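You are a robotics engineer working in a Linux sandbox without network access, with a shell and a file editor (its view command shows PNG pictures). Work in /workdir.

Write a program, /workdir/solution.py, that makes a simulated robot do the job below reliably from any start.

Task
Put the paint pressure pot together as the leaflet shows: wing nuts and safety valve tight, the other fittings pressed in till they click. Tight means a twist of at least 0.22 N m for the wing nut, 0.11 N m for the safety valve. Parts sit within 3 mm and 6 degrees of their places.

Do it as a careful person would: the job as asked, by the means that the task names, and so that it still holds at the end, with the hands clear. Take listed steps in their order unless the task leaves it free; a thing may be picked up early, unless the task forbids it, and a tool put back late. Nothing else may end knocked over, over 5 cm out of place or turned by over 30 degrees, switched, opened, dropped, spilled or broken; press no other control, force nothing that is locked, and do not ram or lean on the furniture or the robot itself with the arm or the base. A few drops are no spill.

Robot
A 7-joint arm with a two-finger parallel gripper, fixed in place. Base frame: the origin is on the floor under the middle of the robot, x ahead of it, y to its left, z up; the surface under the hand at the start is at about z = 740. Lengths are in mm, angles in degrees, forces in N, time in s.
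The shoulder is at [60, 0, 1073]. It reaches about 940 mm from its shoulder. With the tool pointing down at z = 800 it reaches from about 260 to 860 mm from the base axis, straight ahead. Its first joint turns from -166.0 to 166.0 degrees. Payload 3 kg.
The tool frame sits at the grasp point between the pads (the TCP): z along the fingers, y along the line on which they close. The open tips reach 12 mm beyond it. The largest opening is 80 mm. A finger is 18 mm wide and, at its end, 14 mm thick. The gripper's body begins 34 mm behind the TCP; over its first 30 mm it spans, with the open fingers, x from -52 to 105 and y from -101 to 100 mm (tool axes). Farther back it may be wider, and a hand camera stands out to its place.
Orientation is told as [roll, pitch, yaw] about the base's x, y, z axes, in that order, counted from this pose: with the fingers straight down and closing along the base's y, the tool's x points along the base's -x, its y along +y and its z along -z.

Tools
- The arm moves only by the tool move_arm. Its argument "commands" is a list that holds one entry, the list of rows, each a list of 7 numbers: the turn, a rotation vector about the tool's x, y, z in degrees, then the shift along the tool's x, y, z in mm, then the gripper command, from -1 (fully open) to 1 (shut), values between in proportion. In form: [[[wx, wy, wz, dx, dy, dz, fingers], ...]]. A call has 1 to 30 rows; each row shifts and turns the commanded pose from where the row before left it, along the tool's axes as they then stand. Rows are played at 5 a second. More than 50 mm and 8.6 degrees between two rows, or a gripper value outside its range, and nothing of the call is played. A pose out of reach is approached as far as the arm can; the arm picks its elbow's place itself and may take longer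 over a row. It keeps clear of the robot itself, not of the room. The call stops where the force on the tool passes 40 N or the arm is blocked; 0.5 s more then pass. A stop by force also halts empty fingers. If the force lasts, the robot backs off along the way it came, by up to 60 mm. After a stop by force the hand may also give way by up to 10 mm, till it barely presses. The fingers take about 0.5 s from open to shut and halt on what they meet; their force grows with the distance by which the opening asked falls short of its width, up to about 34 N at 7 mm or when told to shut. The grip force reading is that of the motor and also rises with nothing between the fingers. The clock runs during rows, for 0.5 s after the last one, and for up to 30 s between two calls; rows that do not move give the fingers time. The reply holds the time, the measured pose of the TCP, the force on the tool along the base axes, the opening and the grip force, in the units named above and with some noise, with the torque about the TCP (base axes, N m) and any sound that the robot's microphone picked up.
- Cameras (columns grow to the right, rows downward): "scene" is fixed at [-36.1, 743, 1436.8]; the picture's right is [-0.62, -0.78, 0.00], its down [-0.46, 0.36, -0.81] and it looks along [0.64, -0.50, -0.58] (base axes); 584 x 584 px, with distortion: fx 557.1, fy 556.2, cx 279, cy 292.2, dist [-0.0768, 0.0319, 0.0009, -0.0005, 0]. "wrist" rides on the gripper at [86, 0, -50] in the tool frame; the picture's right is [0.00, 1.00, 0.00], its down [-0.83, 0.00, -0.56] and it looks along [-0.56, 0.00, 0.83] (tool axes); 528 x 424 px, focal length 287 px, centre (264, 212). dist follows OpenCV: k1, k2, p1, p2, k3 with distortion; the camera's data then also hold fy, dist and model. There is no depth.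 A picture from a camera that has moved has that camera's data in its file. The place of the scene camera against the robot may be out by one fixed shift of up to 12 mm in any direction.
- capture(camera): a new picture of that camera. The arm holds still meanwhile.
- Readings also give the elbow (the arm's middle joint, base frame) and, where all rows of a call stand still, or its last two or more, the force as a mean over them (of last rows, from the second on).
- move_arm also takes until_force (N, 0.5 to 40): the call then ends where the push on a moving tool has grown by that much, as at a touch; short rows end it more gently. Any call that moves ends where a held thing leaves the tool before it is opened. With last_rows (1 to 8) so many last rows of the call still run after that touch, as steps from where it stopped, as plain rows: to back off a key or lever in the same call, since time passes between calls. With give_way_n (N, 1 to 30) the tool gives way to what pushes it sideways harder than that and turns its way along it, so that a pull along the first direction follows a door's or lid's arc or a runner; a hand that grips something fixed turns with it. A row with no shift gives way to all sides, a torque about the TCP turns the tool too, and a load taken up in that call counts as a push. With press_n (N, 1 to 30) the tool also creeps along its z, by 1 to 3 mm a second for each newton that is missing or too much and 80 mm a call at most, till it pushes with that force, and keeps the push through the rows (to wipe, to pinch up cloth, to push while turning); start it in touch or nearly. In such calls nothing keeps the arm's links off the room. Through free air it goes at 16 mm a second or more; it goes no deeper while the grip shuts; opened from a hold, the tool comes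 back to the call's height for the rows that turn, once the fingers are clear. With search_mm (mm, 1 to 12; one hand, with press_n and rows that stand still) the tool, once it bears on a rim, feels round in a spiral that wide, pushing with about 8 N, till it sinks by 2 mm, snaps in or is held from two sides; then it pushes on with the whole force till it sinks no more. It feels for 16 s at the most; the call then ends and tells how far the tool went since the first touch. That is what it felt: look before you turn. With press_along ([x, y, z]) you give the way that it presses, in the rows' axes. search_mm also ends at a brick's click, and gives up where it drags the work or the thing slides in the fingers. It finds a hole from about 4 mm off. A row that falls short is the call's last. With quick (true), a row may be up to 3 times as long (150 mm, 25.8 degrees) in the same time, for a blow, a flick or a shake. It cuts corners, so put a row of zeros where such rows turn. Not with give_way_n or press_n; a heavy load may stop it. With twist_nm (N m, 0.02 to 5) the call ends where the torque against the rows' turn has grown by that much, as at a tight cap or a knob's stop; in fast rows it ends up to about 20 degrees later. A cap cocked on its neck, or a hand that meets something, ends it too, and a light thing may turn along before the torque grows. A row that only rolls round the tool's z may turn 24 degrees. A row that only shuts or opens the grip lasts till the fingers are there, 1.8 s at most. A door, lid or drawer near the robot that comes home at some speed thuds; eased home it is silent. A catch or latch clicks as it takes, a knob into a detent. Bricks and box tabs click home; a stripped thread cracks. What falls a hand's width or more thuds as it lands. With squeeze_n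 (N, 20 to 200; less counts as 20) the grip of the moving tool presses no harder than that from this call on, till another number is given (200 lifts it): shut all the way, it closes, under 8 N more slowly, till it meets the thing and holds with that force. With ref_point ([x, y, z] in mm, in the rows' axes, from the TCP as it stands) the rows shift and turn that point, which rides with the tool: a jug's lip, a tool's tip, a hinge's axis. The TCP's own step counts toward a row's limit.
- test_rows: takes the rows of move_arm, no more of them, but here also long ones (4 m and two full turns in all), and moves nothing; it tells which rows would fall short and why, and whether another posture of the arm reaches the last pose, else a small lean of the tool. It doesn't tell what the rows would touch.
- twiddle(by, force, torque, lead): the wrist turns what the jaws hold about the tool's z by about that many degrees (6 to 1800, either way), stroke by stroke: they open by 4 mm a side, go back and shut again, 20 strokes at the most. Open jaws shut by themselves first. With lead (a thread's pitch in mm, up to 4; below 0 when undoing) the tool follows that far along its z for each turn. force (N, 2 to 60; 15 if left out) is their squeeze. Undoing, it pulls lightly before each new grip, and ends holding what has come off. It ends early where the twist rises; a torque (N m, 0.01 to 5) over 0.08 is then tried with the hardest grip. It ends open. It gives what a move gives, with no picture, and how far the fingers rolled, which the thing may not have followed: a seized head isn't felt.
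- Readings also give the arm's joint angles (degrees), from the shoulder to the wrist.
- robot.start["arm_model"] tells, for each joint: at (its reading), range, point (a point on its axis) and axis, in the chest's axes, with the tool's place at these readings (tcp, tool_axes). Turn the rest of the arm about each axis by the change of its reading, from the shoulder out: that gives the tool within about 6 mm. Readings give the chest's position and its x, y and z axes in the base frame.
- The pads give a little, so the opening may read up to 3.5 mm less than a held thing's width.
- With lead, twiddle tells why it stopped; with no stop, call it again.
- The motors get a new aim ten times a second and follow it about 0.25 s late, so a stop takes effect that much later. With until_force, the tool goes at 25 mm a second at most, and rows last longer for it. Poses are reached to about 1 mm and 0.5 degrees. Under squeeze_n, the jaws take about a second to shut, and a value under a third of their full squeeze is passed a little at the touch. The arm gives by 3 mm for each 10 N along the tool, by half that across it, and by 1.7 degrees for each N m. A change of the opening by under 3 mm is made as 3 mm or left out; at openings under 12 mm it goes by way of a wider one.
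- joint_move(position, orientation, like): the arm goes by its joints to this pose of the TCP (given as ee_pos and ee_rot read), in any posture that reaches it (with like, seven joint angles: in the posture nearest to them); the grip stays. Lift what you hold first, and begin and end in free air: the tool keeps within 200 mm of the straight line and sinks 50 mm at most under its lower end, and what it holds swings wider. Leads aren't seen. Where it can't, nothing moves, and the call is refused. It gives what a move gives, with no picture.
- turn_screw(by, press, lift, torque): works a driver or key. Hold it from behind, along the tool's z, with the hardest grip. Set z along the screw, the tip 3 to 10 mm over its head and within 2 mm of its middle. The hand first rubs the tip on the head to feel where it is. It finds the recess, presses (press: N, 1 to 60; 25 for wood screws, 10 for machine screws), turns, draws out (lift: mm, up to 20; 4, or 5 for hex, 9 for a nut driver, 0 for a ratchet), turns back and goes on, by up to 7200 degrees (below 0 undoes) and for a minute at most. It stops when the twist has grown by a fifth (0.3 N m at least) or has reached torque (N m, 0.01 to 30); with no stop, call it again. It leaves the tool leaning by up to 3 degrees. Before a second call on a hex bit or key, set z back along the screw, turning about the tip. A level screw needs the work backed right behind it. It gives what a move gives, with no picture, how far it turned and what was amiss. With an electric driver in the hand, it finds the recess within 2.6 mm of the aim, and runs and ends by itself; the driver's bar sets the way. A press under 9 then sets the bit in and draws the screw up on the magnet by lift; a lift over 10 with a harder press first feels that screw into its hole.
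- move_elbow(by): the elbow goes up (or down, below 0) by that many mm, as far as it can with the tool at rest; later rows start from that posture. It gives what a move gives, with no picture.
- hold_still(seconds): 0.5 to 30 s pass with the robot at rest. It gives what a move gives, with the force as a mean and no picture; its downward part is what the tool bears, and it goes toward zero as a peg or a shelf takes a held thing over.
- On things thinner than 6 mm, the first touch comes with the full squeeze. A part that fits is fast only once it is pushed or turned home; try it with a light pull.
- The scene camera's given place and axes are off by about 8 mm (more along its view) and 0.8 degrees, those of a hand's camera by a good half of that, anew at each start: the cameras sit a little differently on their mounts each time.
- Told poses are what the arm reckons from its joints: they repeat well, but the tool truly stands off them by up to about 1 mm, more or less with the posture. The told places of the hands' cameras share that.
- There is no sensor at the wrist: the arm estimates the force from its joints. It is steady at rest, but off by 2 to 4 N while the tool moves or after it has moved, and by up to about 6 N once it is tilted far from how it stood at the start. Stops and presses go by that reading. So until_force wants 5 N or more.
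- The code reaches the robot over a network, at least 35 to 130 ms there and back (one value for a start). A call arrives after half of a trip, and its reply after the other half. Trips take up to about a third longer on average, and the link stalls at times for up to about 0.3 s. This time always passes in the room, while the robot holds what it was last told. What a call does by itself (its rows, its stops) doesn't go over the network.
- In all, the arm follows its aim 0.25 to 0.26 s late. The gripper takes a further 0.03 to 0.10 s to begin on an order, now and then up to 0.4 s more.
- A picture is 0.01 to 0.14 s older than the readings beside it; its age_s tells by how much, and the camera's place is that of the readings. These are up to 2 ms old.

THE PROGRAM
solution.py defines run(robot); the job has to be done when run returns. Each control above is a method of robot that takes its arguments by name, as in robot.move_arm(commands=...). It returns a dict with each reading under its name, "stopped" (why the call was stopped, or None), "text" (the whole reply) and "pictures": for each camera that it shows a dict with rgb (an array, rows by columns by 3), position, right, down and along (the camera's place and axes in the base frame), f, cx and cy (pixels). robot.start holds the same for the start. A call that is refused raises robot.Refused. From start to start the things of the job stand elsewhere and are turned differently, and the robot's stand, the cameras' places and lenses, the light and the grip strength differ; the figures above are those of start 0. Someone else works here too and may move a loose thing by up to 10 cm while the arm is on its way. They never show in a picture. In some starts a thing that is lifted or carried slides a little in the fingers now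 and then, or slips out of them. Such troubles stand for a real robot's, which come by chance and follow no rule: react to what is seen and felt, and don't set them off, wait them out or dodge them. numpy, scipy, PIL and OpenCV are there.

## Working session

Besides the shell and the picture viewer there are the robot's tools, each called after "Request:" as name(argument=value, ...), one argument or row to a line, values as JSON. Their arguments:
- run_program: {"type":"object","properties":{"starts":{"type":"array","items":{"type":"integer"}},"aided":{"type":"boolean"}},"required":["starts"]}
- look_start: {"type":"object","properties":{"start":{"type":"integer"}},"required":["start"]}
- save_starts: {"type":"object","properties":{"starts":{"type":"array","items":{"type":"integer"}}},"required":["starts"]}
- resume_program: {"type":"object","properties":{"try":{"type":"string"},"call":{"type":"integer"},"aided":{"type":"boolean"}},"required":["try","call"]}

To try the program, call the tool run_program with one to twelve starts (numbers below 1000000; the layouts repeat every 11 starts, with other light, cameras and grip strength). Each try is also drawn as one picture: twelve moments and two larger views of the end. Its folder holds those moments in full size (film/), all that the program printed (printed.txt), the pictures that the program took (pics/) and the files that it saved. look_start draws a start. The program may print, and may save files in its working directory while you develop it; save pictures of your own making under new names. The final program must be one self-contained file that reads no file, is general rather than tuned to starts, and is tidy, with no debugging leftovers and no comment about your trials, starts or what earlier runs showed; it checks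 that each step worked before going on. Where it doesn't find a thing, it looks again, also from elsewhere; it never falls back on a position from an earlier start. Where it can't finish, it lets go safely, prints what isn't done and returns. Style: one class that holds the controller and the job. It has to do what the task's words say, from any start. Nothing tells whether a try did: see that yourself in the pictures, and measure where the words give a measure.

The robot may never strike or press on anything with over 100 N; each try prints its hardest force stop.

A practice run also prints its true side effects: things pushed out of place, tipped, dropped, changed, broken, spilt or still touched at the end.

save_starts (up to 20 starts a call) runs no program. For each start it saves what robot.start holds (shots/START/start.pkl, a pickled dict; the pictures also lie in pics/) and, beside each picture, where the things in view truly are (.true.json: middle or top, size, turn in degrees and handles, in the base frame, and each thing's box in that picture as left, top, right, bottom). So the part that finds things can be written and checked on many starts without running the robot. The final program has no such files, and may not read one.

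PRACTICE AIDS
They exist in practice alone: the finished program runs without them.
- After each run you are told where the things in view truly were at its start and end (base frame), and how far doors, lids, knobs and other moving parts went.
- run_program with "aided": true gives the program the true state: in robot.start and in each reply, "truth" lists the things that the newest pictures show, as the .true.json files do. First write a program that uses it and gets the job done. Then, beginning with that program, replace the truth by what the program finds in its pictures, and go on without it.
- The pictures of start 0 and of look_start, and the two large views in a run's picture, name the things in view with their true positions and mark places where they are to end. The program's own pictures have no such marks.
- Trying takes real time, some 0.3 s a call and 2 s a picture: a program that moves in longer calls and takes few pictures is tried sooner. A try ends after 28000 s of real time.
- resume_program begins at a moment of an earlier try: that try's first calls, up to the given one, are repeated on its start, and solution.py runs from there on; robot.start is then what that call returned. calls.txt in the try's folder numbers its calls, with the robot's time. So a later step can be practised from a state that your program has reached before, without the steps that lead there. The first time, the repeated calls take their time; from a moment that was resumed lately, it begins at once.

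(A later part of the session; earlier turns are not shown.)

```bash
cd /workdir && ls && cat mk.sh && wc -l src/* && cat src/a_geo.py src/b_parts.py
```

```text
__pycache__
cal0.pkl
devhooks.py
devhooks0.py
devhooks_drop.py
devhooks_pinch.py
devtail.py
dv.py
kin.py
lib0.py
m1.py
m2.py
m3.py
m4.py
meas.py
mk.sh
mock.py
mont.py
ortho.py
pics
resume.txt
runs
shapefit.py
shots
show.sh
solution.py
src
src_c4
start0
sum.sh
t1.py
t10.py
t11.py
t12.py
t13.py
t14.py
t2.py
t3.py
t4.py
t5.py
t6.py
t7.py
t8.py
t9.py
truth.py
x1.py
#!/bin/sh
cd /workdir; cat src/[a-f]_*.py > solution.py
if [ "$1" = dev ]; then python3 - <<'P'
t=open('/workdir/devtail.py').read().replace("exec(open('/workdir/devhooks.py').read())",open('/workdir/devhooks.py').read())
open('/workdir/solution.py','a').write(t)
P
fi
python3 -m py_compile solution.py
  221 src/a_geo.py
  124 src/b_parts.py
  250 src/c_vision.py
  143 src/d_arm.py
  139 src/e_see.py
  376 src/f_job.py
 1253 total
"""Assembles the paint pressure pot in the order of its leaflet.

Things are found by fitting their known shapes to the edges in the hand camera's pictures.
Poses are 4 x 4 matrices in the robot's base frame; lengths are in mm, angles in degrees.
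"""
from contextlib import suppress
from functools import lru_cache
from itertools import product
from types import SimpleNamespace as Record

import cv2
import numpy as np
from scipy.spatial.transform import Rotation

# ---------------------------------------------------------------- poses

UP = np.array([0.0, 0.0, 1.0])
FINGERS_DOWN = np.diag([-1.0, 1.0, -1.0, 1.0])
inverse = np.linalg.inv
norm = np.linalg.norm


def frame(x=0.0, y=0.0, z=0.0, yaw=0.0, pitch=0.0, roll=0.0):
    pose = np.eye(4)
    pose[:3, :3] = Rotation.from_euler("xyz", [roll, pitch, yaw], degrees=True).as_matrix()
    pose[:3, 3] = x, y, z
    return pose


def place(pose, points):
    return np.asarray(points, float) @ pose[:3, :3].T + pose[:3, 3]


def shifted(pose, by):
    pose = pose.copy()
    pose[:3, 3] += by
    return pose


def turned(pose, rotation_vector, about=None):
    """The pose turned by a rotation vector (base axes) about a point, by default its origin."""
    about = pose[:3, 3] if about is None else np.asarray(about, float)
    turn = np.eye(4)
    turn[:3, :3] = Rotation.from_rotvec(rotation_vector, degrees=True).as_matrix()
    turn[:3, 3] = about - turn[:3, :3] @ about
    return turn @ pose


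def turn_of(matrix):
    return Rotation.from_matrix(matrix[:3, :3]).as_rotvec(degrees=True)


def swing(start, end):
    """The shortest rotation vector that takes one direction to another."""
    axis = np.cross(start, end)
    return axis / max(norm(axis), 1e-9) * np.degrees(np.arctan2(norm(axis), np.dot(start, end)))


def tilt(pose):
    return float(np.degrees(np.arccos(np.clip(pose[2, 2], -1, 1))))


def heading(vector):
    return float(np.degrees(np.arctan2(vector[1], vector[0])))


def apart(a, b):
    return float(norm(a[:3, 3] - b[:3, 3]))


def wrapped(angle, period=360.0):
    return (angle + period / 2) % period - period / 2


def raised_to(pose, z):
    return shifted(pose, UP * (z - pose[2, 3]))


def levelled(pose):
    return turned(pose, swing(pose[:3, 2], UP))


def mean_pose(poses):
    mean = shifted(np.eye(4), np.mean([pose[:3, 3] for pose in poses], 0))
    mean[:3, :3] = Rotation.from_matrix([pose[:3, :3] for pose in poses]).mean().as_matrix()
    return mean


# ---------------------------------------------------------------- shapes


def ring(radius, count):
    angle = np.arange(count) * 2 * np.pi / count
    return radius * np.stack([np.cos(angle), np.sin(angle)], 1)


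def at_height(outline, z):
    return np.column_stack([outline, np.full(len(outline), float(z))])


def line_points(starts, ends, spacing):
    """Points at about that spacing along straight lines, with their tangents."""
    lengths = norm(ends - starts, axis=1)
    counts = np.round(lengths / spacing).astype(int)
    line = np.repeat(np.arange(len(counts)), counts)
    share = (np.arange(len(line)) - (np.cumsum(counts) - counts)[line] + 0.5) / counts[line]
    run = (ends - starts)[line]
    return starts[line] + share[:, None] * run, run / lengths[line, None]


def make_solid(skin, **form):
    middle = (skin.min(0) + skin.max(0)) / 2
    return Record(skin=skin, middle=middle, size=norm(skin - middle, axis=1).max(), **form)


def cylinder(radius, z0, z1, at=(0, 0), bore=0.0, top=None):
    """A round solid along z. With top, its radius runs to that value."""
    radii = radius, radius if top is None else top
    skin = [at_height(ring(r, 8 + int(1.5 * r)) + at, z)
            for r, z in np.linspace((radii[0], z0), (radii[1], z1), 2 + int((z1 - z0) / 12))]
    return make_solid(np.vstack(skin), round=True, radii=radii, z=(z0, z1), at=np.array(at, float), bore=bore)


def prism(outline, z0, z1, axes=(0, 1, 2)):
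    """A convex outline drawn out from z0 to z1. axes tells which column is x, y and z."""
    low, high = (at_height(np.array(outline, float), z)[:, list(axes)] for z in (z0, z1))
    onward = np.roll(low, -1, 0)
    normals = np.vstack([np.cross(onward - low, high - low), high[:2] - low[:2]])
    anchors = np.vstack([low, low[0], high[0]])
    normals *= (np.sign(((anchors - (low + high).mean(0) / 2) * normals).sum(1)) / norm(normals, axis=1))[:, None]
    starts, ends = np.vstack([low, high, low]), np.vstack([onward, np.roll(high, -1, 0), high])
    return make_solid(np.vstack([low, high, line_points(starts, ends, 5)[0]]), round=False, normals=normals,
                      offsets=(normals * anchors).sum(1), starts=starts, ends=ends)


def box(x0, x1, y0, y1, z0, z1):
    return prism([(x0, y0), (x1, y0), (x1, y1), (x0, y1)], z0, z1)


def hexagon(radius, z0, z1, at=(0, 0)):
    return prism(ring(radius, 6) + at, z0, z1)


def solid_edges(solid, eye, spacing):
    """Points and tangents along a solid's edges and along its outline as seen from the eye."""
    if not solid.round:
        return [line_points(solid.starts, solid.ends, spacing)]
    found = []
    for radius, z in [*zip(solid.radii, solid.z), *((solid.bore, z) for z in solid.z if solid.bore)]:
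        unit = ring(1.0, max(6, int(2 * np.pi * radius / spacing)))
        found.append((at_height(radius * unit + solid.at, z), at_height(unit[:, ::-1] * (-1, 1), 0)))
    to_eye = eye[:2] - solid.at
    slope = (solid.radii[1] - solid.radii[0]) / (solid.z[1] - solid.z[0])
    cosine = (solid.radii[0] + slope * (eye[2] - solid.z[0])) / max(norm(to_eye), 1e-6)
    if abs(cosine) < 1:
        angle = np.arctan2(to_eye[1], to_eye[0]) + np.arccos(cosine) * np.array([-1, 1])
        unit = np.stack([np.cos(angle), np.sin(angle)], 1)
        found.append(line_points(*(at_height(r * unit + solid.at, z) for r, z in zip(solid.radii, solid.z)), spacing))
    return found


def within_radius(start, run, radius, growth):
    """The stretch of each ray (start + t * run) that lies within radius + t * growth of the z axis."""
    a = (run[:, :2] ** 2).sum(1) - growth ** 2
    b = (start[:, :2] * run[:, :2]).sum(1) - radius * growth
    a = np.where(np.abs(a) < 1e-9, 1e-9, a)
    root = np.sqrt(np.maximum(b * b - a * ((start[:, :2] ** 2).sum(1) - radius ** 2), 0))
    first, last = (-b - root) / a, (-b + root) / a
    steep = a < 0
    return (np.where(steep & (growth < 0), -np.inf, first), np.where(steep & (growth > 0), np.inf, last))


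def hidden(solids, points, eye, skin=0.2):
    """Which points have one of the solids between them and the eye."""
    run = eye - points
    run[np.abs(run) < 1e-9] = 1e-9
    blocked = np.zeros(len(points), bool)
    for solid in solids:
        if solid.round:
            start = points - (*solid.at, 0)
            ends = (np.array([solid.z[0] + skin, solid.z[1] - skin]) - start[:, 2:]) / run[:, 2:]
            slope = (solid.radii[1] - solid.radii[0]) / (solid.z[1] - solid.z[0])
            radius = solid.radii[0] - skin + slope * (start[:, 2] - solid.z[0])
            first, last = within_radius(start, run, radius, slope * run[:, 2])
            first, last = np.maximum(first, ends.min(1)).clip(min=0), np.minimum(last, ends.max(1)).clip(max=1)
            inside = first < last
            if solid.bore:
                opens, closes = within_radius(start, run, solid.bore + skin, np.zeros(len(run)))
                inside &= (first < opens) | (last > closes)
        else:
            rate = run @ solid.normals.T + 1e-12
            reach = (solid.offsets - skin - points @ solid.normals.T) / rate
            inside = np.where(rate < 0, reach, 0).max(1).clip(min=0) < np.where(rate > 0, reach, 1).min(1).clip(max=1)
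        blocked |= inside
    return blocked


def outside(solid, points):
    """How far at least each point lies outside a solid."""
    if not solid.round:
        return (points @ solid.normals.T - solid.offsets).max(1)
    radius, z = norm(points[:, :2] - solid.at, axis=1), points[:, 2]
    inner = solid.bore - radius if solid.bore else z - np.inf
    return np.max([radius - max(solid.radii), inner, solid.z[0] - z, z - solid.z[1]], axis=0)


def touches(bodies, others, margin):
    """Whether any of the bodies, given as (shape, pose), comes within the margin of one of the others."""
    for (shape, pose), (other, other_pose) in product(bodies, others):
        there = inverse(other_pose) @ pose
        middles, sizes = place(there, [solid.middle for solid in shape]), np.array([solid.size for solid in shape])
        for obstacle in other:
            for index in np.flatnonzero(outside(obstacle, middles) - sizes < margin):
                if (outside(obstacle, place(there, shape[index].skin)).min() < margin
                        or outside(shape[index], place(inverse(there), obstacle.skin)).min() < margin):
                    return True
    return False


def skin_of(shape):
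    return np.vstack([solid.skin for solid in shape])


# ---------------------------------------------------------------- the parts, each from its base up

STUDS = [(-58.7, 58.7), (58.7, -58.7), (-58.7, -58.7), (58.7, 58.7)]
WING = np.array([(8.3, 2.4), (17.2, 6.9), (21.2, 15.2), (19.6, 22.1), (13, 22.2), (8.3, 13.2)])

SHAPES = {
    "pot": [cylinder(62.8, 0, 133, bore=59.8), cylinder(95, 125, 130, bore=62.6), cylinder(62, 0, 5),
            *(cylinder(3.9, 130, 157, at) for at in STUDS)],
    "liner": [cylinder(56.4, 0, 122.3, bore=53.2)],
    "gasket": [cylinder(75.9, 0, 5, bore=64.5)],
    "lid": [cylinder(95.2, 0, 5.8), cylinder(14, 6, 35.6, bore=5.9), cylinder(10.8, 6, 23.4, (0, -50), bore=5),
            cylinder(11.6, 6, 17.6, (0, 45.8), bore=5.2), hexagon(10.4, 6, 18.3, (-50, 0)),
            cylinder(4.8, 18.2, 18.3, (-50, 0)), *(cylinder(4.2, 5.7, 5.8, at) for at in STUDS)],
    "nut": [cylinder(8.4, 0, 12.4, bore=4.1), *(prism(WING * (side, 1), -1.8, 1.8, (0, 2, 1)) for side in (1, -1))],
    "valve": [hexagon(12.4, 11, 24.8), cylinder(5, 2, 11), cylinder(7.8, 24.8, 39.6), cylinder(3, 39.6, 44.8),
              cylinder(5.8, 44.8, 47.8)],
    "tube": [cylinder(10.8, 134.7, 150.6), cylinder(4.7, 0, 134.7), cylinder(6.1, 150.6, 163.8),
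             cylinder(6.5, 163.8, 171, top=5.4)],
    "gauge": [cylinder(20.8, 24.4, 41.7), cylinder(5, 0, 24.4), cylinder(18.2, 42.2, 42.3)],
    "regulator": [cylinder(18.1, 17.8, 40.2), cylinder(18.1, 40.2, 50.2, top=15), cylinder(6, 0, 17.8),
                  cylinder(5, 50.2, 59.2), cylinder(5, 59.2, 62.4, top=3)],
    "knob": [cylinder(15.6, 0, 20.2)],
}


def handling(width, grip, seat, on="lid", spare=20.0, wall=0.0, entry=12.0, stop=0.0):
    """How a part is taken and where it goes.

    The jaws come with spare room (below 0: they spread inside it) and hold it at the opening width, at the height
    grip over its base, and on its wall if that radius is given. Its seat is told from the base of the part that it
    goes on. It first meets that part entry above its seat, and is let go stop above it.
    """
    return Record(width=width, grip=grip, seat=seat, on=on, spare=spare, wall=wall, entry=entry, stop=stop,
                  shut=0.0 if spare > 0 else 80.0)


LEAFLET = [("liner", handling(77.5, 122, (0, 0, 5), "pot", spare=-24, entry=128)),
           ("gasket", handling(11, 13, (0, 0, 130), "pot", wall=70.2, entry=3, stop=2.6)),
           ("lid", handling(28, 26, (0, 0, 135), "pot", spare=14, entry=22)),
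           *(("nut", handling(16.5, 16, (*stud, 141), "pot", entry=16, stop=8)) for stud in STUDS),
           ("valve", handling(22.5, 25.4, (-50, 0, 8), entry=10.5, stop=5)),
           ("tube", handling(21.5, 151, (0, 45.8, -117), entry=134.5)),
           ("gauge", handling(41, 36, (0, -50, 10), entry=13)),
           ("regulator", handling(35.5, 35, (0, 0, 21.7), entry=14)),
           ("knob", handling(31, 18, (0, 0, 50.8), "regulator"))]
PUSH_FITS = ("tube", "gauge", "regulator", "knob")

# The jaws work at height over the seat, between the openings shut and open. They fit at phase from the part's x axis
# and again every period degrees, and turn by lag before the part follows. It goes down in about travel degrees.
# A stroke ends at the twist stop (N m); the twist that is enough is twice the one asked for.
SCREWS = {"nut": Record(height=20.5, shut=20, open=52, phase=0, period=180, lag=37, travel=2200, stop=0.55, enough=0.44),
          "valve": Record(height=27, shut=0, open=34, phase=30, period=60, lag=0, travel=1150, stop=0.35, enough=0.22)}

# The board that the kit lies on and what stands round it, from the middle of the pot's foot.
BOARD_HEIGHT = 752.0
BOARD = [box(-215, 145, -450, 450, -12, 0), box(-175, -125, -195, -145, 0, 60), box(-175, -125, -395, -200, 0, 20)]
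STANDS = [*(box(-38, 118, y - 4, y + 4, 0, 12) for y in (-238, -162)),
          *(box(-82, 112, y - 4, y + 4, 0, 12) for y in (192.5, 287.5)),
          *(cylinder(3.3, 0, 13, (-170, y)) for y in (180, 250, 320, 390)),
          box(-81, 81, -10, 10, 0, 14), box(-10, 10, -81, 81, 0, 14)]
ROOM = [box(-255, 595, -600, 600, -40, -12), box(-255, 595, -620, -600, -12, 600), box(175, 400, -50, 560, -12, 260)]
BENCH = [*BOARD, *SHAPES["pot"], cylinder(95, 12, 18, (15, 240)), cylinder(76.3, 12, 17, (40, -200), 64.2)]
ELBOW_ROOM = [cylinder(38, 4, 45), cylinder(112, 45, 150)]
HOLDERS = {"gasket": (40, -200, 12), "lid": (15, 240, 12), "valve": (-150, -370, 9), "tube": (-150, -170, 0),
           "regulator": (-150, -235, 6)}

# The ways in which a part can lie: how far it is tipped over, and how far rolled about its own axis.
LYING = {"nut": [(90, 0), (90, -25), (90, 25), (124, 0)], "valve": [(94, 0), (94, 30)], "tube": [(88, 0)],
         "gauge": [(90, 0), (58, 0)], "regulator": [(90, 0)], "knob": [(90, 0)], "liner": [(90, 0)]}


def middle_of(kind):
    skin = skin_of(SHAPES[kind])
    return (skin.min(0) + skin.max(0)) / 2


def sits_right(kind, off):
    """Whether a part that shows at this pose, told from its seat, is home. Large parts are measured more finely."""
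    if SHAPES[kind][0].size > 50:
        return norm(off[:2, 3]) < 2.5 and off[2, 3] + 70 * np.sin(np.radians(tilt(off))) < 1.8
    return norm(off[:2, 3]) < 3 and off[2, 3] < 2.5 and tilt(off) < 6


def resting_poses(kind, lying):
    """The poses in which a part stands, or lies, on level ground, with its middle over the origin."""
    yaws = {"nut": range(0, 180, 15), "lid": range(0, 360, 10), "valve": (0, 20, 40)}.get(kind, (0,))
    turns = [frame(yaw=yaw) for yaw in yaws]
    if kind == "knob":
        turns += [frame(yaw=yaw, roll=25) for yaw in range(0, 360, 60)]
    if lying:
        turns = [frame(yaw=yaw, roll=over) @ frame(yaw=roll) for yaw in range(0, 360, 15) for over, roll in LYING[kind]]
    return [shifted(turn, (*-place(turn, middle_of(kind))[:2], -place(turn, skin_of(SHAPES[kind]))[:, 2].min()))
            for turn in turns]


def ground_under(board, points):
    """The height of the closed pot, the board or the table under each point; NaN beyond the table."""
    flat = place(inverse(board), points) * (1, 1, 0)
    over = [norm(flat, axis=1) < 95, outside(BOARD[0], flat) <= 0, outside(ROOM[0], flat - UP * 12) <= 0]
    return board[2, 3] + np.select(over, [141, 0, -12], np.nan)


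# ---------------------------------------------------------------- the hand, in the tool's axes

FINGERTIP = 12.3
REACH = 708.0
PALM = [prism([(-24, -31), (24, -31), (35, -100), (-35, -100)], -105, 105, (0, 2, 1)),
        box(-56, 110, -22, 22, -95, -52), box(70, 110, -22, 22, -52, -41), cylinder(50, -210, -100)]
WRIST = [cylinder(68, -68, 68)]


@lru_cache(maxsize=None)
def fingers(width, short=0.0):
    pad = np.array([(0, FINGERTIP - short), (13.5, FINGERTIP - short), (15, -9), (0, -9)])
    shank = np.array([(0, -9), (15, -9), (28, -36), (8, -36)])
    return [prism((outline + (width / 2, 0)) * (side, 1), -10, 10, (2, 0, 1))
            for outline in (pad, shank) for side in (1, -1)]


def pointing(x=0.0, y=0.0, z=0.0, yaw=0.0, lean=0.0):
    """A tool pose with the fingers down; a positive lean about the closing axis lifts the camera."""
    return frame(x, y, z, yaw, lean) @ FINGERS_DOWN
```

```bash
cd /workdir && cat src/c_vision.py
```

```text
# ---------------------------------------------------------------- pictures


def make_view(picture, screens=()):
    """A picture with its edges. screens are (shape, pose) pairs that always stand in its way."""
    rgb, focal = picture["rgb"], picture["f"]
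    if picture.get("dist") is not None:
        lens = np.array([[focal, 0, picture["cx"]], [0, picture.get("fy", focal), picture["cy"]], [0, 0, 1]])
        ideal = lens.copy()
        ideal[1, 1] = focal
        rgb = cv2.undistort(rgb, lens, np.array(picture["dist"], float), None, ideal)
    told = np.eye(4)
    left, _, right = np.linalg.svd(np.array([picture[axis] for axis in ("right", "down", "along")]).T)
    told[:3, :3], told[:3, 3] = left @ right, picture["position"]
    tone = cv2.GaussianBlur(np.sqrt(rgb.astype(np.float32) + 4), (0, 0), 0.8)
    dx, dy = cv2.Sobel(tone, cv2.CV_32F, 1, 0) / 8, cv2.Sobel(tone, cv2.CV_32F, 0, 1) / 8
    grain = float(np.median(np.sqrt((dx ** 2 + dy ** 2).sum(2))))
    return Record(rgb=rgb, focal=focal, centre=np.array([picture["cx"], picture["cy"]]) - 0.5,
                  size=np.array(rgb.shape[1::-1]), told=told, pose=told, dx=dx, dy=dy,
                  faint=max(0.12, 2.5 * grain), screens=list(screens), maps={})


def project(view, points):
    local = (points - view.pose[:3, 3]) @ view.pose[:3, :3]
    depth = np.maximum(local[..., 2:], 1.0)
    return view.focal * local[..., :2] / depth + view.centre, depth[..., 0]


def in_picture(view, pixels, border=3):
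    return ((pixels > border) & (pixels < view.size - 1 - border)).all(-1)


def in_sight(view, points, others=()):
    seen = in_picture(view, project(view, points)[0])
    for shape, pose in [*view.screens, *others]:
        back = inverse(pose)
        seen[seen] = ~hidden(shape, place(back, points[seen]), place(back, view.pose[:3, 3]))
    return seen


def contour(view, shape, pose, others=(), gap=4.0):
    """The edge points of a shape that show in a view, about gap pixels apart.

    Gives the points, their normals in the picture, and the share that nothing else hides.
    """
    eye = place(inverse(pose), view.pose[:3, 3])
    spacing = gap * norm(eye - shape[0].middle) / view.focal
    edges = [edge for solid in shape for edge in solid_edges(solid, eye, spacing)]
    points, tangents = (np.vstack(column) for column in zip(*edges))
    front = ~hidden(shape, points, eye)
    points, tangents = place(pose, points[front]), tangents[front] @ pose[:3, :3].T
    seen = in_sight(view, points, others)
    points, tangents = points[seen], tangents[seen]
    run = (project(view, points + 0.1 * tangents)[0] - project(view, points)[0]) * 10 * spacing / gap
    length = norm(run, axis=1)
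    long = length > 0.25
    return points[long], (run[:, ::-1] * (1, -1))[long] / length[long, None], seen.mean() if len(seen) else 0.0


def nearest_edges(view, pixels, normals, span):
    """How far along its normal each pixel's best edge lies, within span, and how clear it is (0 to 1)."""
    steps = np.arange(-span - 0.5, span + 0.6, 0.5)
    spots = (pixels[:, None] + steps[:, None] * normals[:, None]).astype(np.float32)
    dx, dy = (cv2.remap(d, spots[..., 0], spots[..., 1], cv2.INTER_CUBIC) for d in (view.dx, view.dy))
    nx, ny = normals.T[:, :, None, None]
    across, along = norm(dx * nx + dy * ny, axis=2), norm(dx * ny - dy * nx, axis=2)
    before, middle, after = across[:, :-2], across[:, 1:-1], across[:, 2:]
    strength = np.maximum(across - 1.5 * along, 0)[:, 1:-1] * ((middle >= before) & (middle > after))
    clear = strength ** 2 / (strength ** 2 + view.faint ** 2)
    merit = strength / (strength + 3 * view.faint) * np.exp(-0.5 * (steps[1:-1] / span) ** 2)
    best = np.arange(len(pixels)), merit.argmax(1)
    between = 0.25 * (before - after)[best] / np.minimum((before + after - 2 * middle)[best], -1e-6)
    return steps[1:-1][best[1]] + between.clip(-0.25, 0.25), clear[best]


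def edge_equations(view, shape, pose, others, span):
    """Weighted equations that pull a shape's edges onto the picture's: points, slopes and misses."""
    points, normals, _ = contour(view, shape, pose, others, gap=3.0)
    if len(points) < 5:
        return np.zeros((0, 3)), np.zeros((0, 3)), np.zeros(0), np.zeros(0)
    pixels, depth = project(view, points)
    miss, clear = nearest_edges(view, pixels, normals, span)
    slope = np.column_stack([view.focal * normals, -(normals * (pixels - view.centre)).sum(1)]) / depth[:, None]
    return points, slope @ view.pose[:3, :3].T, miss, clear


def motion_rows(points, slope, about):
    """How the edges move in the picture as a body shifts (mm) and turns (degrees) about a point."""
    return np.hstack([slope, np.radians(np.cross(points - about, slope))])


def robust_step(rows, miss, clear, span, doubt, drift):
    """The change of the unknowns that best meets the edges, held back by doubt about their drift."""
    step = np.zeros(rows.shape[1])
    stiffness = 1 / np.asarray(doubt, float) ** 2
    for scale in (span, span / 2, span / 4):
        weight = clear / (1 + ((miss - rows @ step) / max(scale, 0.35)) ** 2) / max(1.0, span / 2) ** 2
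        step = np.linalg.solve(rows.T @ (rows * weight[:, None]) + np.diag(stiffness),
                               rows.T @ (weight * miss) - stiffness * drift)
    return step


def fit(views, shape, pose, doubt, others=(), spans=(5, 3, 2, 1.5, 1.5), axes=np.eye(4)):
    """The pose near the given one at which the shape best meets the views' edges.

    doubt tells how far the pose may be out: along each of the axes, then about each of them.
    """
    drift, axes = np.zeros(6), np.kron(np.eye(2), axes[:3, :3])
    for span in spans:
        points, slope, miss, clear = (np.concatenate(column) for column in
                                      zip(*(edge_equations(view, shape, pose, others, span) for view in views)))
        middle = place(pose, shape[0].middle)
        step = robust_step(motion_rows(points, slope, middle) @ axes, miss, clear, span, doubt, drift)
        pose, drift = shifted(turned(pose, (axes @ step)[3:], middle), (axes @ step)[:3]), drift + step
    return pose


def fit_mount(views, shape, poses):
    """How the camera sits off its told place, from the poses at which one upright thing showed in several views.

    Gives that offset and the thing's pose; the views are corrected.
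    """
    pose = levelled(raised_to(mean_pose(poses), BOARD_HEIGHT))
    mount = mean_pose([inverse(view.told) @ pose @ inverse(seen) @ view.pose for view, seen in zip(views, poses)])
    for span in (4, 3, 2, 1.5, 1.5):
        equations = []
        for view in views:
            view.pose = view.told @ mount
            points, slope, miss, clear = edge_equations(view, shape, pose, (), span)
            camera = -motion_rows(points, slope, view.pose[:3, 3]) @ np.kron(np.eye(2), view.pose[:3, :3])
            equations.append((np.hstack([camera, motion_rows(points, slope, pose[:3, 3])[:, (0, 1, 5)]]), miss, clear))
        step = robust_step(*(np.concatenate(column) for column in zip(*equations)), span, [10] * 9, np.zeros(9))
        mount = mount @ shifted(turned(np.eye(4), step[3:6]), step[:3])
        pose = shifted(turned(pose, UP * step[8]), (*step[6:8], 0))
    for view in views:
        view.pose = view.told @ mount
    return mount, pose


def support(view, shape, pose, others=()):
    """The share of a shape's visible edges that the picture bears out, and the share that is visible."""
    points, normals, visible = contour(view, shape, pose, others, gap=2.0)
    if len(points) < 12:
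        return 0.0, 0.0
    miss, clear = nearest_edges(view, project(view, points)[0], normals, 1.5)
    return float((clear * np.exp(-0.5 * (miss / 0.9) ** 2)).mean()), visible


def edge_maps(view, slack):
    """For eight edge directions, how well each pixel lies on such an edge, within slack pixels."""
    if slack not in view.maps:
        xx, xy, yy = (view.dx ** 2).sum(2), (view.dx * view.dy).sum(2), (view.dy ** 2).sum(2)
        power, direction = np.hypot(xx - yy, 2 * xy), np.arctan2(2 * xy, xx - yy)
        clear = power / (power + (2 * view.faint) ** 2)
        disc = cv2.getStructuringElement(cv2.MORPH_ELLIPSE, (2 * slack - 1,) * 2)
        maps = np.array([cv2.GaussianBlur(cv2.dilate(
            clear * np.maximum(np.cos(direction - k * np.pi / 4), 0).astype(np.float32) ** 2, disc), (0, 0), slack / 2)
            for k in range(8)])
        view.maps[slack] = maps - 0.6 * maps.mean(0)
    return view.maps[slack]


def slide(view, shape, pose, shifts, others=(), slack=2, gap=5.0):
    """Tries a pose at each of the shifts; gives the best match and that pose."""
    points, normals, visible = contour(view, shape, pose, others, gap)
    if len(points) < 10 or visible < 0.25:
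        return -1.0, pose
    keep = slice(None, None, 1 + len(points) // 150)
    direction = np.round(np.arctan2(normals[keep, 1], normals[keep, 0]) * 8 / np.pi).astype(int) % 8
    pixels = np.round(project(view, points[keep] + shifts[:, None])[0]).astype(int).clip(0, view.size - 1)
    match = edge_maps(view, slack)[direction, pixels[..., 1], pixels[..., 0]].mean(1)
    return float(match.max()), shifted(pose, shifts[match.argmax()])


def grid(reach, step):
    line = np.arange(-int(reach / step), int(reach / step) + 1) * step
    return at_height(np.stack(np.meshgrid(line, line), -1).reshape(-1, 2), 0)


def credit(views, shape, pose, others):
    """How well the views that show a shape bear it out, from 0 to 1; the nearer ones count more."""
    scores, visible = np.array([support(view, shape, pose, others) for view in views]).T
    weights = visible ** 2 / np.array([apart(view.pose, pose) for view in views]) ** 2
    return float(scores @ weights / weights.sum()) if visible.max() > 0.3 else 0.0


def without(view, others):
    """A copy of a view with the edges of known things wiped out."""
    keep = np.ones(view.dx.shape[:2], np.uint8)
    for shape, pose in others:
        for pixel in project(view, contour(view, shape, pose, others, gap=2.0)[0])[0]:
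            cv2.circle(keep, pixel.round().astype(int).tolist(), 2, 0, -1)
    return Record(**{**vars(view), "dx": view.dx * keep[..., None], "dy": view.dy * keep[..., None], "maps": {}})


def busy_ranges(view, points, size, others):
    """How far from the camera each point is; infinite where it is hidden or nothing shows round it."""
    pixels, depth = project(view, points)
    shown = in_sight(view, points, others) & in_picture(view, pixels, 12)
    if shown.any():
        window = int(2 * size * view.focal / np.median(depth[shown])) + 1
        busy = cv2.blur(edge_maps(view, 3).max(0), (window, window)) * window
        shown[shown] = busy[tuple(pixels[shown].astype(int).T[::-1])] > 3
    return np.where(shown, norm(points - view.pose[:3, 3], axis=1), np.inf)


def search(views, kind, poses, board, centre, reach, others, count=8):
    """Looks for a part that rests in one of the poses within reach of a point. Gives (credit, pose), best first."""
    shape, middle = SHAPES[kind], place(poses[0], middle_of(kind))
    size = norm(skin_of(shape) - middle_of(kind), axis=1).max()
    step = (6 if size > 50 else 3.3) * np.clip(min(norm(view.pose[:3, 3] - centre) for view in views) / 300, 0.6, 1)
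    spots = grid(reach, step) + centre
    spots[:, 2] = ground_under(board, spots)
    spots = spots[np.isfinite(spots[:, 2]) & (place(inverse(board), spots)[:, 0] < 200)]
    bare = [without(view, others) for view in views]
    ranges = np.array([busy_ranges(view, spots + middle, size, others) for view in bare])
    shown = np.isfinite(ranges.min(0))
    tiles = np.column_stack([ranges.argmin(0), spots[:, :2] // (16 * step)]).astype(int)[shown]
    tries = []
    for tile in np.unique(tiles, axis=0):
        group = spots[shown][(tiles == tile).all(1)]
        spot = group[norm(group - group.mean(0), axis=1).argmin()]
        tries += sorted((slide(bare[tile[0]], shape, shifted(pose, spot), group - spot, slack=3) for pose in poses),
                        key=lambda found: -found[0])[:2]
    found = []
    for _, pose in sorted(tries, key=lambda found: -found[0])[:count]:
        near = [view for view in views if contour(view, shape, pose, others)[2] > 0.3] or views
        pose = fit(near, shape, pose, (5, 5, 2, 4, 4, 10), others, spans=(6, 4, 3))
        pose = fit(near, shape, pose, (5, 5, 5, 10, 10, 10), others, spans=(4, 3, 2, 1.5, 1.5))
        visible = max(contour(view, shape, pose, others)[2] for view in near)
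        found.append((credit(near, shape, pose, others) * min(1, visible / 0.8), pose))
    return sorted(found, key=lambda found: -found[0])


def find_bench(view, shoulder):
    """The board's pose from a wide view of the room, or None if the board doesn't show."""
    tries = []
    for spot in grid(900, 210) + (*shoulder[:2], BOARD_HEIGHT):
        if 350 < norm((spot - shoulder)[:2]) < 1000 and in_picture(view, project(view, spot)[0]):
            for yaw in heading(spot - shoulder) + np.arange(-72, 73, 4):
                tries.append(slide(view, BENCH, frame(*spot, yaw), grid(100, 10), slack=4, gap=12))
    fits = [fit([view], BENCH, pose, (15, 15, 15, 1, 1, 3), spans=(10, 8, 5, 3, 2, 2))
            for _, pose in sorted(tries, key=lambda t: -t[0])[:8]]
    scores = [support(view, BENCH, pose)[0] for pose in fits]
    if not fits or max(scores) < 0.4:
        return None
    pose = fits[int(np.argmax(scores))]
    return frame(*pose[:2, 3], BOARD_HEIGHT, heading(pose[:3, 0]))
```

```bash
cd /workdir && cat src/d_arm.py src/e_see.py
```

```text
# ---------------------------------------------------------------- the controller and the job


class PotAssembly:
    """Drives the arm and puts the pot together. A step that goes wrong raises RuntimeError and is tried anew."""

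    def __init__(self, robot):
        self.robot = robot
        self.clicked = False
        self.note(robot.start)
        self.shoulder = np.add(robot.start["chest position"], robot.start["arm_model"]["point"][0])
        self.camera = inverse(self.tool) @ make_view(robot.start["pictures"]["wrist"]).told
        self.mount = np.eye(4)
        self.width = 80.0
        self.board = None
        self.surveys = 0
        self.pot = Record(kind="pot", pose=None)
        self.parts = [Record(kind=kind, pose=None, taken=False, placed=False, done=False, turned=0.0, **vars(how))
                      for kind, how in LEAFLET]
        self.steps = [*self.parts[:7], *self.parts[3:]]  # the nuts get a second round once all four are on
        self.held = self.hold = None

    # ------------------------------------------------------------ moving

    def note(self, reply):
        self.reply = reply
        self.opening = reply["opening"]
        self.clicked |= any(sound in str(reply.get("heard")) for sound in ("snap", "click"))
        self.tool = frame(*reply["ee_pos"], *reply["ee_rot"][::-1]) @ FINGERS_DOWN

    def rows(self, poses):
        steps = [inverse(start) @ end for start, end in zip([self.tool, *poses], poses)]
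        return [[float(value) for value in (*turn_of(step), *step[:3, 3], 1 - self.width / 40)] for step in steps]

    def play(self, poses, **options):
        """Goes through the poses, one to a row. Tells whether it got to the end."""
        for first in range(0, len(poses), 29):
            self.note(self.robot.move_arm(commands=[self.rows(poses[first:first + 29])], **options))
            if self.held and abs(self.opening - self.held.shut) < 0.9:
                lost, self.held = self.held, None
                lost.pose = None
                raise RuntimeError(f"the {lost.kind} slipped out of the fingers")
            if self.reply["stopped"]:
                return False
        return True

    def roll(self, angle, pace=23.0, **options):
        """Sets the fingers, then turns the tool about its own axis: clockwise from above for a positive angle."""
        count, grip = 1 + int(abs(angle) / pace), 1 - self.width / 40
        rows = [[0, 0, float(step), 0, 0, 0, grip] for step in [0] + [angle / count] * count]
        self.note(self.robot.move_arm(commands=[rows], **options))

    def azimuth(self, pose):
        return heading(pose[:3, 3] - self.shoulder)

    def posture(self, pose):
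        """A tool pose as its place, its lean (a rotation vector) and the wrist's turn from straight ahead."""
        lean = swing(-UP, pose[:3, 2])
        twist = heading(-turned(pose, -lean)[:3, 0]) - self.azimuth(pose)
        return np.array([*pose[:3, 3], *lean, wrapped(twist - 45) + 45])

    def pose_of(self, posture):
        yaw = posture[6] + heading(posture[:3] - self.shoulder)
        return turned(pointing(*posture[:3], yaw), posture[3:6])

    def line(self, start, end, pace=40.0):
        """The rows' poses of a straight move, with the wrist turning the way that its range allows."""
        first, last = self.posture(start), self.posture(end)
        turn = norm(last[3:6] - first[3:6]) + abs(last[6] - first[6])
        turn += 1.4 * abs(wrapped(self.azimuth(end) - self.azimuth(start)))
        count = 1 + int(max(apart(start, end) / pace, turn / 8))
        return [self.pose_of(posture) for posture in np.linspace(first, last, count + 1)[1:]]

    def wrist(self, pose):
        back = place(pose, (0, 0, -207))
        inward = place(inverse(pose), self.shoulder)[:2]
        return shifted(pose, back - pose[:3, 3] + pose[:3, :2] @ (88 * inward / norm(inward)))

    def in_reach(self, pose):
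        return norm(self.wrist(pose)[:3, 3] - self.shoulder) < REACH and abs(self.posture(pose)[6] - 45) < 152

    def drawn_in(self, pose):
        """The pose, moved towards the robot as far as the arm's length asks."""
        while norm(self.wrist(pose)[:3, 3] - self.shoulder) > REACH:
            pose = shifted(pose, -5 * frame(yaw=self.azimuth(pose))[:3, 0])
        return pose

    def bodies(self, *left_out):
        """The (shape, pose) of everything on the bench, but for what is held or left out."""
        things = [thing for thing in (self.pot, *self.parts)
                  if thing.pose is not None and not any(thing is other for other in (self.held, *left_out))]
        return [(BOARD + STANDS + ROOM, self.board), *((SHAPES[thing.kind], thing.pose) for thing in things)]

    def hand(self, pose, width, short=0.0):
        wrist = self.wrist(pose)
        to_elbow = self.shoulder + 300 * UP - wrist[:3, 3]
        forearm = shifted(wrist, 110 * to_elbow / norm(to_elbow))
        return [(fingers(round(width), short) + PALM, pose), (WRIST, wrist), (WRIST, forearm)]

    def has_room(self, pose, width, margin, *left_out):
        """Whether the hand fits there with that margin all round; only the fingertips may come nearer."""
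        return not touches(self.hand(pose, width, margin), self.bodies(*left_out), margin)

    def load(self, pose):
        return [(SHAPES[self.held.kind], pose @ self.hold)] if self.held else []

    def move(self, *goals, pace=40.0):
        """Straight moves through free air. An elbow that has sagged to the side is raised again."""
        poses = [pose for start, end in zip([self.tool, *goals], goals) for pose in self.line(start, end, pace)]
        if not self.play(poses + poses[-1:]):
            raise RuntimeError(f"the arm was stopped: {self.reply['stopped']}")
        short = apart(self.tool, goals[-1]) > 8
        if abs(place(frame(yaw=-self.azimuth(self.wrist(self.tool))), self.reply["elbow"] - self.shoulder)[1]) > 110:
            self.note(self.robot.move_elbow(by=150))
        if short:
            raise RuntimeError("the arm fell short")

    def settle(self, goal, pace=40.0):
        """Moves to a pose in free air and takes out what the joints' friction leaves, at the foot of what is held."""
        foot = self.hold if self.held else np.eye(4)
        for _ in range(4):
            if apart(self.tool @ foot, goal @ foot) < 0.7 and norm(turn_of(inverse(self.tool) @ goal)) < 0.8:
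                break
            self.move(goal, pace=pace)

    def travel(self, goal):
        """Goes up, across and down to a pose, high enough to pass over all that is on the way."""
        for height in np.arange(max(self.tool[2, 3], goal[2, 3]), 1200, 20):
            up, over = (self.drawn_in(raised_to(pose, height)) for pose in (self.tool, goal))
            if not any(touches(self.hand(pose, self.opening) + self.load(pose), self.bodies(), 15)
                       for pose in self.line(up, over, 25)[:-1]):
                break
        self.move(up, over, goal)

    def creep(self, goal, pace=2.5, force=9):
        """Moves slowly to a pose. Tells whether it got there without meeting anything."""
        return self.play(self.line(self.tool, goal, pace), until_force=force)

    def set_fingers(self, width):
        self.width = float(np.clip(width, 0, 80))
        self.play([self.tool])

    # ------------------------------------------------------------ seeing

    def look(self):
        view = make_view(self.robot.capture(camera="wrist")["pictures"]["wrist"])
        view.tool = view.told @ inverse(self.camera)
        view.pose = view.told @ self.mount
        view.screens = [(fingers(round(self.opening) - 1), view.tool), (PALM[:1], view.tool)]
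        return view

    def overhead(self, point, height, twist=0.0):
        return self.drawn_in(self.pose_of(np.array([*point[:2], height, 0, 0, 0, twist])))

    def find_board(self):
        """Finds the board in the room, moving the hand aside and looking with its camera too if need be."""
        for azimuth in (0, 60, -30, 30, None):
            for camera in ("scene", "wrist"):
                board = find_bench(make_view(self.robot.capture(camera=camera)["pictures"][camera]), self.shoulder)
                if board is not None:
                    return board
            if azimuth is not None:
                self.move(self.overhead(place(frame(*self.shoulder, azimuth), (480, 0, 0)), 1180))
        raise RuntimeError("the board doesn't show")

    def calibrate(self):
        """Looks at the pot with the wrist turned all round, which shows how the camera sits on the hand."""
        board = self.find_board()
        self.move(self.overhead(board[:3, 3], self.tool[2, 3]), self.overhead(board[:3, 3], 1090))
        view = self.look()
        board = slide(view, BENCH, board, grid(80, 5), slack=3)[1]
        board = fit([view], BENCH, board, (9, 9, 9, 1, 1, 3), spans=(10, 8, 5, 3, 2))
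        board, shape, views, poses = levelled(raised_to(board, BOARD_HEIGHT)), SHAPES["pot"], [], []
        for aside, height, twist in ((0, 1030, -90), (-110, 1010, 0), (110, 1010, 0), (0, 1030, 90), (0, 1030, 180),
                                     (0, 960, 180), (0, 960, 0)):
            self.move(self.overhead(place(board, (0, aside, 0)), height, twist))
            views.append(self.look())
            pose = slide(views[-1], shape, board, grid(36, 2), slack=3)[1]
            poses.append(fit(views[-1:], shape, pose, (9, 9, 9, 1, 1, 3), spans=(10, 8, 5, 3, 2, 2)))
        mount, pot = fit_mount(views, shape, poses)
        if credit(views, shape, pot, ()) < 0.35:
            raise RuntimeError("the pot doesn't show clearly")
        self.mount, self.board, self.pot.pose = mount, pot, pot

    def loose(self):
        return [part for part in self.parts if not part.placed and part is not self.held]

    def unclaimed(self, part, pose):
        """Whether no other part is known to be where this one seems to be."""
        return all(norm(place(pose, middle_of(part.kind)) - place(other.pose, middle_of(other.kind))) > 15
                   for other in self.parts if other is not part and other.pose is not None)

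    def hunt(self, part, views, centre, reach, fallen=False):
        """The likeliest poses of a part in the views, standing or, if it may have fallen, lying."""
        found = []
        for lying in (False, True) if part.kind == "nut" or fallen and part.kind in LYING else (False,):
            found += search(views, part.kind, resting_poses(part.kind, lying), self.board, centre, reach,
                            self.bodies(part), 4 + int(reach / (30 if lying else 100)))
        return sorted((pair for pair in found if self.unclaimed(part, pair[1])), key=lambda pair: -pair[0])

    def refit(self, part, views, pose, doubt):
        others = self.bodies(part)
        pose = fit(views, SHAPES[part.kind], pose, doubt, others)
        return credit(views, SHAPES[part.kind], pose, others), pose

    def survey(self):
        """Passes along the board, each time in another way, and finds all the loose parts anew."""
        x, yaw, height = ((-170, 0, 1000), (-60, 90, 1030), (-170, 0, 1000), (40, -60, 1030))[self.surveys % 4]
        views, found = [], {}
        for y in (-390, -130, 130, 390):
            self.travel(self.drawn_in(raised_to(self.board @ pointing(x, y, 0, yaw), height)))
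            views.append(self.look())
        for part in self.loose():
            part.pose = None
        self.board = fit(views, BOARD, self.board, (2, 2, 0.01, 0.01, 0.01, 1), self.bodies()[1:])
        for part in self.loose():
            if part.kind in HOLDERS:
                score, pose = self.refit(part, views, self.board @ frame(*HOLDERS[part.kind]), (3, 3, 1, 1, 1, 3))
                part.pose = pose if score > 0.38 else None
        for part in sorted(self.loose(), key=lambda part: part.kind == "nut"):
            if part.pose is None:
                if part.kind not in found:
                    found[part.kind] = self.hunt(part, views, self.board[:3, 3], 600, part.taken or self.surveys > 1)
                part.pose = next((pose for score, pose in found[part.kind]
                                  if score > 0.4 and self.unclaimed(part, pose)), None)
        self.surveys += 1

    def locate(self, part):
        """Looks at a part from where the hand is; if it has gone, looks round for it. Tells whether it was there."""
        views, before = [self.look()], part.pose
        centre = place(before, middle_of(part.kind))
        found = [self.refit(part, views, before, (3, 3, 1, 2, 2, 5))]
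        if part.kind not in HOLDERS:
            found += self.hunt(part, views, centre, 20)
        score, part.pose = max(found, key=lambda pair: pair[0])
        if score > 0.42:
            return True
        part.pose = before
        for twist in (0, 120):
            self.travel(self.overhead(centre, 960, twist))
            score, pose = max([(0, before), *self.hunt(part, [self.look()], centre, 170, part.taken)],
                              key=lambda pair: pair[0])
            if score > 0.48:
                part.pose = pose
                return False
        part.pose = None
        return False

    def look_at_hold(self, view):
        """Measures how the held part sits in the fingers; between the pads it can slide and swivel."""
        shape, others, thought = SHAPES[self.held.kind], self.bodies(), view.tool @ self.hold
        doubt = (3, 0.4, 1, 1, 3, 1) if self.held.wall else (2, 0.1, 1, 0.3, 3, 1)
        shifts = grid(14, 1.5)[:, (0, 2, 1)] @ view.tool[:3, :3].T
        tries = [slide(view, shape, turned(thought, angle * view.tool[:3, 1], view.tool[:3, 3]), shifts, others, gap=3)
                 for angle in range(-30, 31, 5)]
        starts = [thought, *(pose for _, pose in sorted(tries, key=lambda found: -found[0])[:3])]
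        poses = [fit([view], shape, pose, doubt, others, axes=view.tool) for pose in starts]
        scores = [support(view, shape, pose, others)[0] - 0.04 * (index > 0) for index, pose in enumerate(poses)]
        if max(scores) < 0.3:
            raise RuntimeError(f"the {self.held.kind} doesn't show in the fingers")
        self.hold = inverse(view.tool) @ fit([view], shape, poses[np.argmax(scores)], doubt, others, (2, 1.5, 1.5),
                                             view.tool)
        return max(scores)

    def look_at_pot(self, view):
        """Follows the pot, with all that is on it, if it has shifted. The lid has a little play on its studs."""
        lid, fitted = self.part("lid"), [self.pot, *(part for part in self.parts if part.placed)]
        on_studs = [self.pot, *(part for part in fitted if part.kind == "nut")]
        groups = ((lid, fitted, 1), (self.pot, on_studs, 0.4)) if lid.placed else ((self.pot, fitted, 1),)
        for base, riders, doubt in groups:
            others = self.bodies(base) + self.load(view.tool)
            pose = fit([view], SHAPES[base.kind], base.pose, (doubt, doubt, 0.01, 0.01, 0.01, doubt ** 3), others)
            score, visible = support(view, SHAPES[base.kind], pose, others)
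            if score > 0.4 and visible > 0.1:
                shift = pose @ inverse(base.pose)
                for thing in riders:
                    thing.pose = shift @ thing.pose

    def part(self, kind):
        return self.pot if kind == "pot" else next(part for part in self.parts if part.kind == kind)
```

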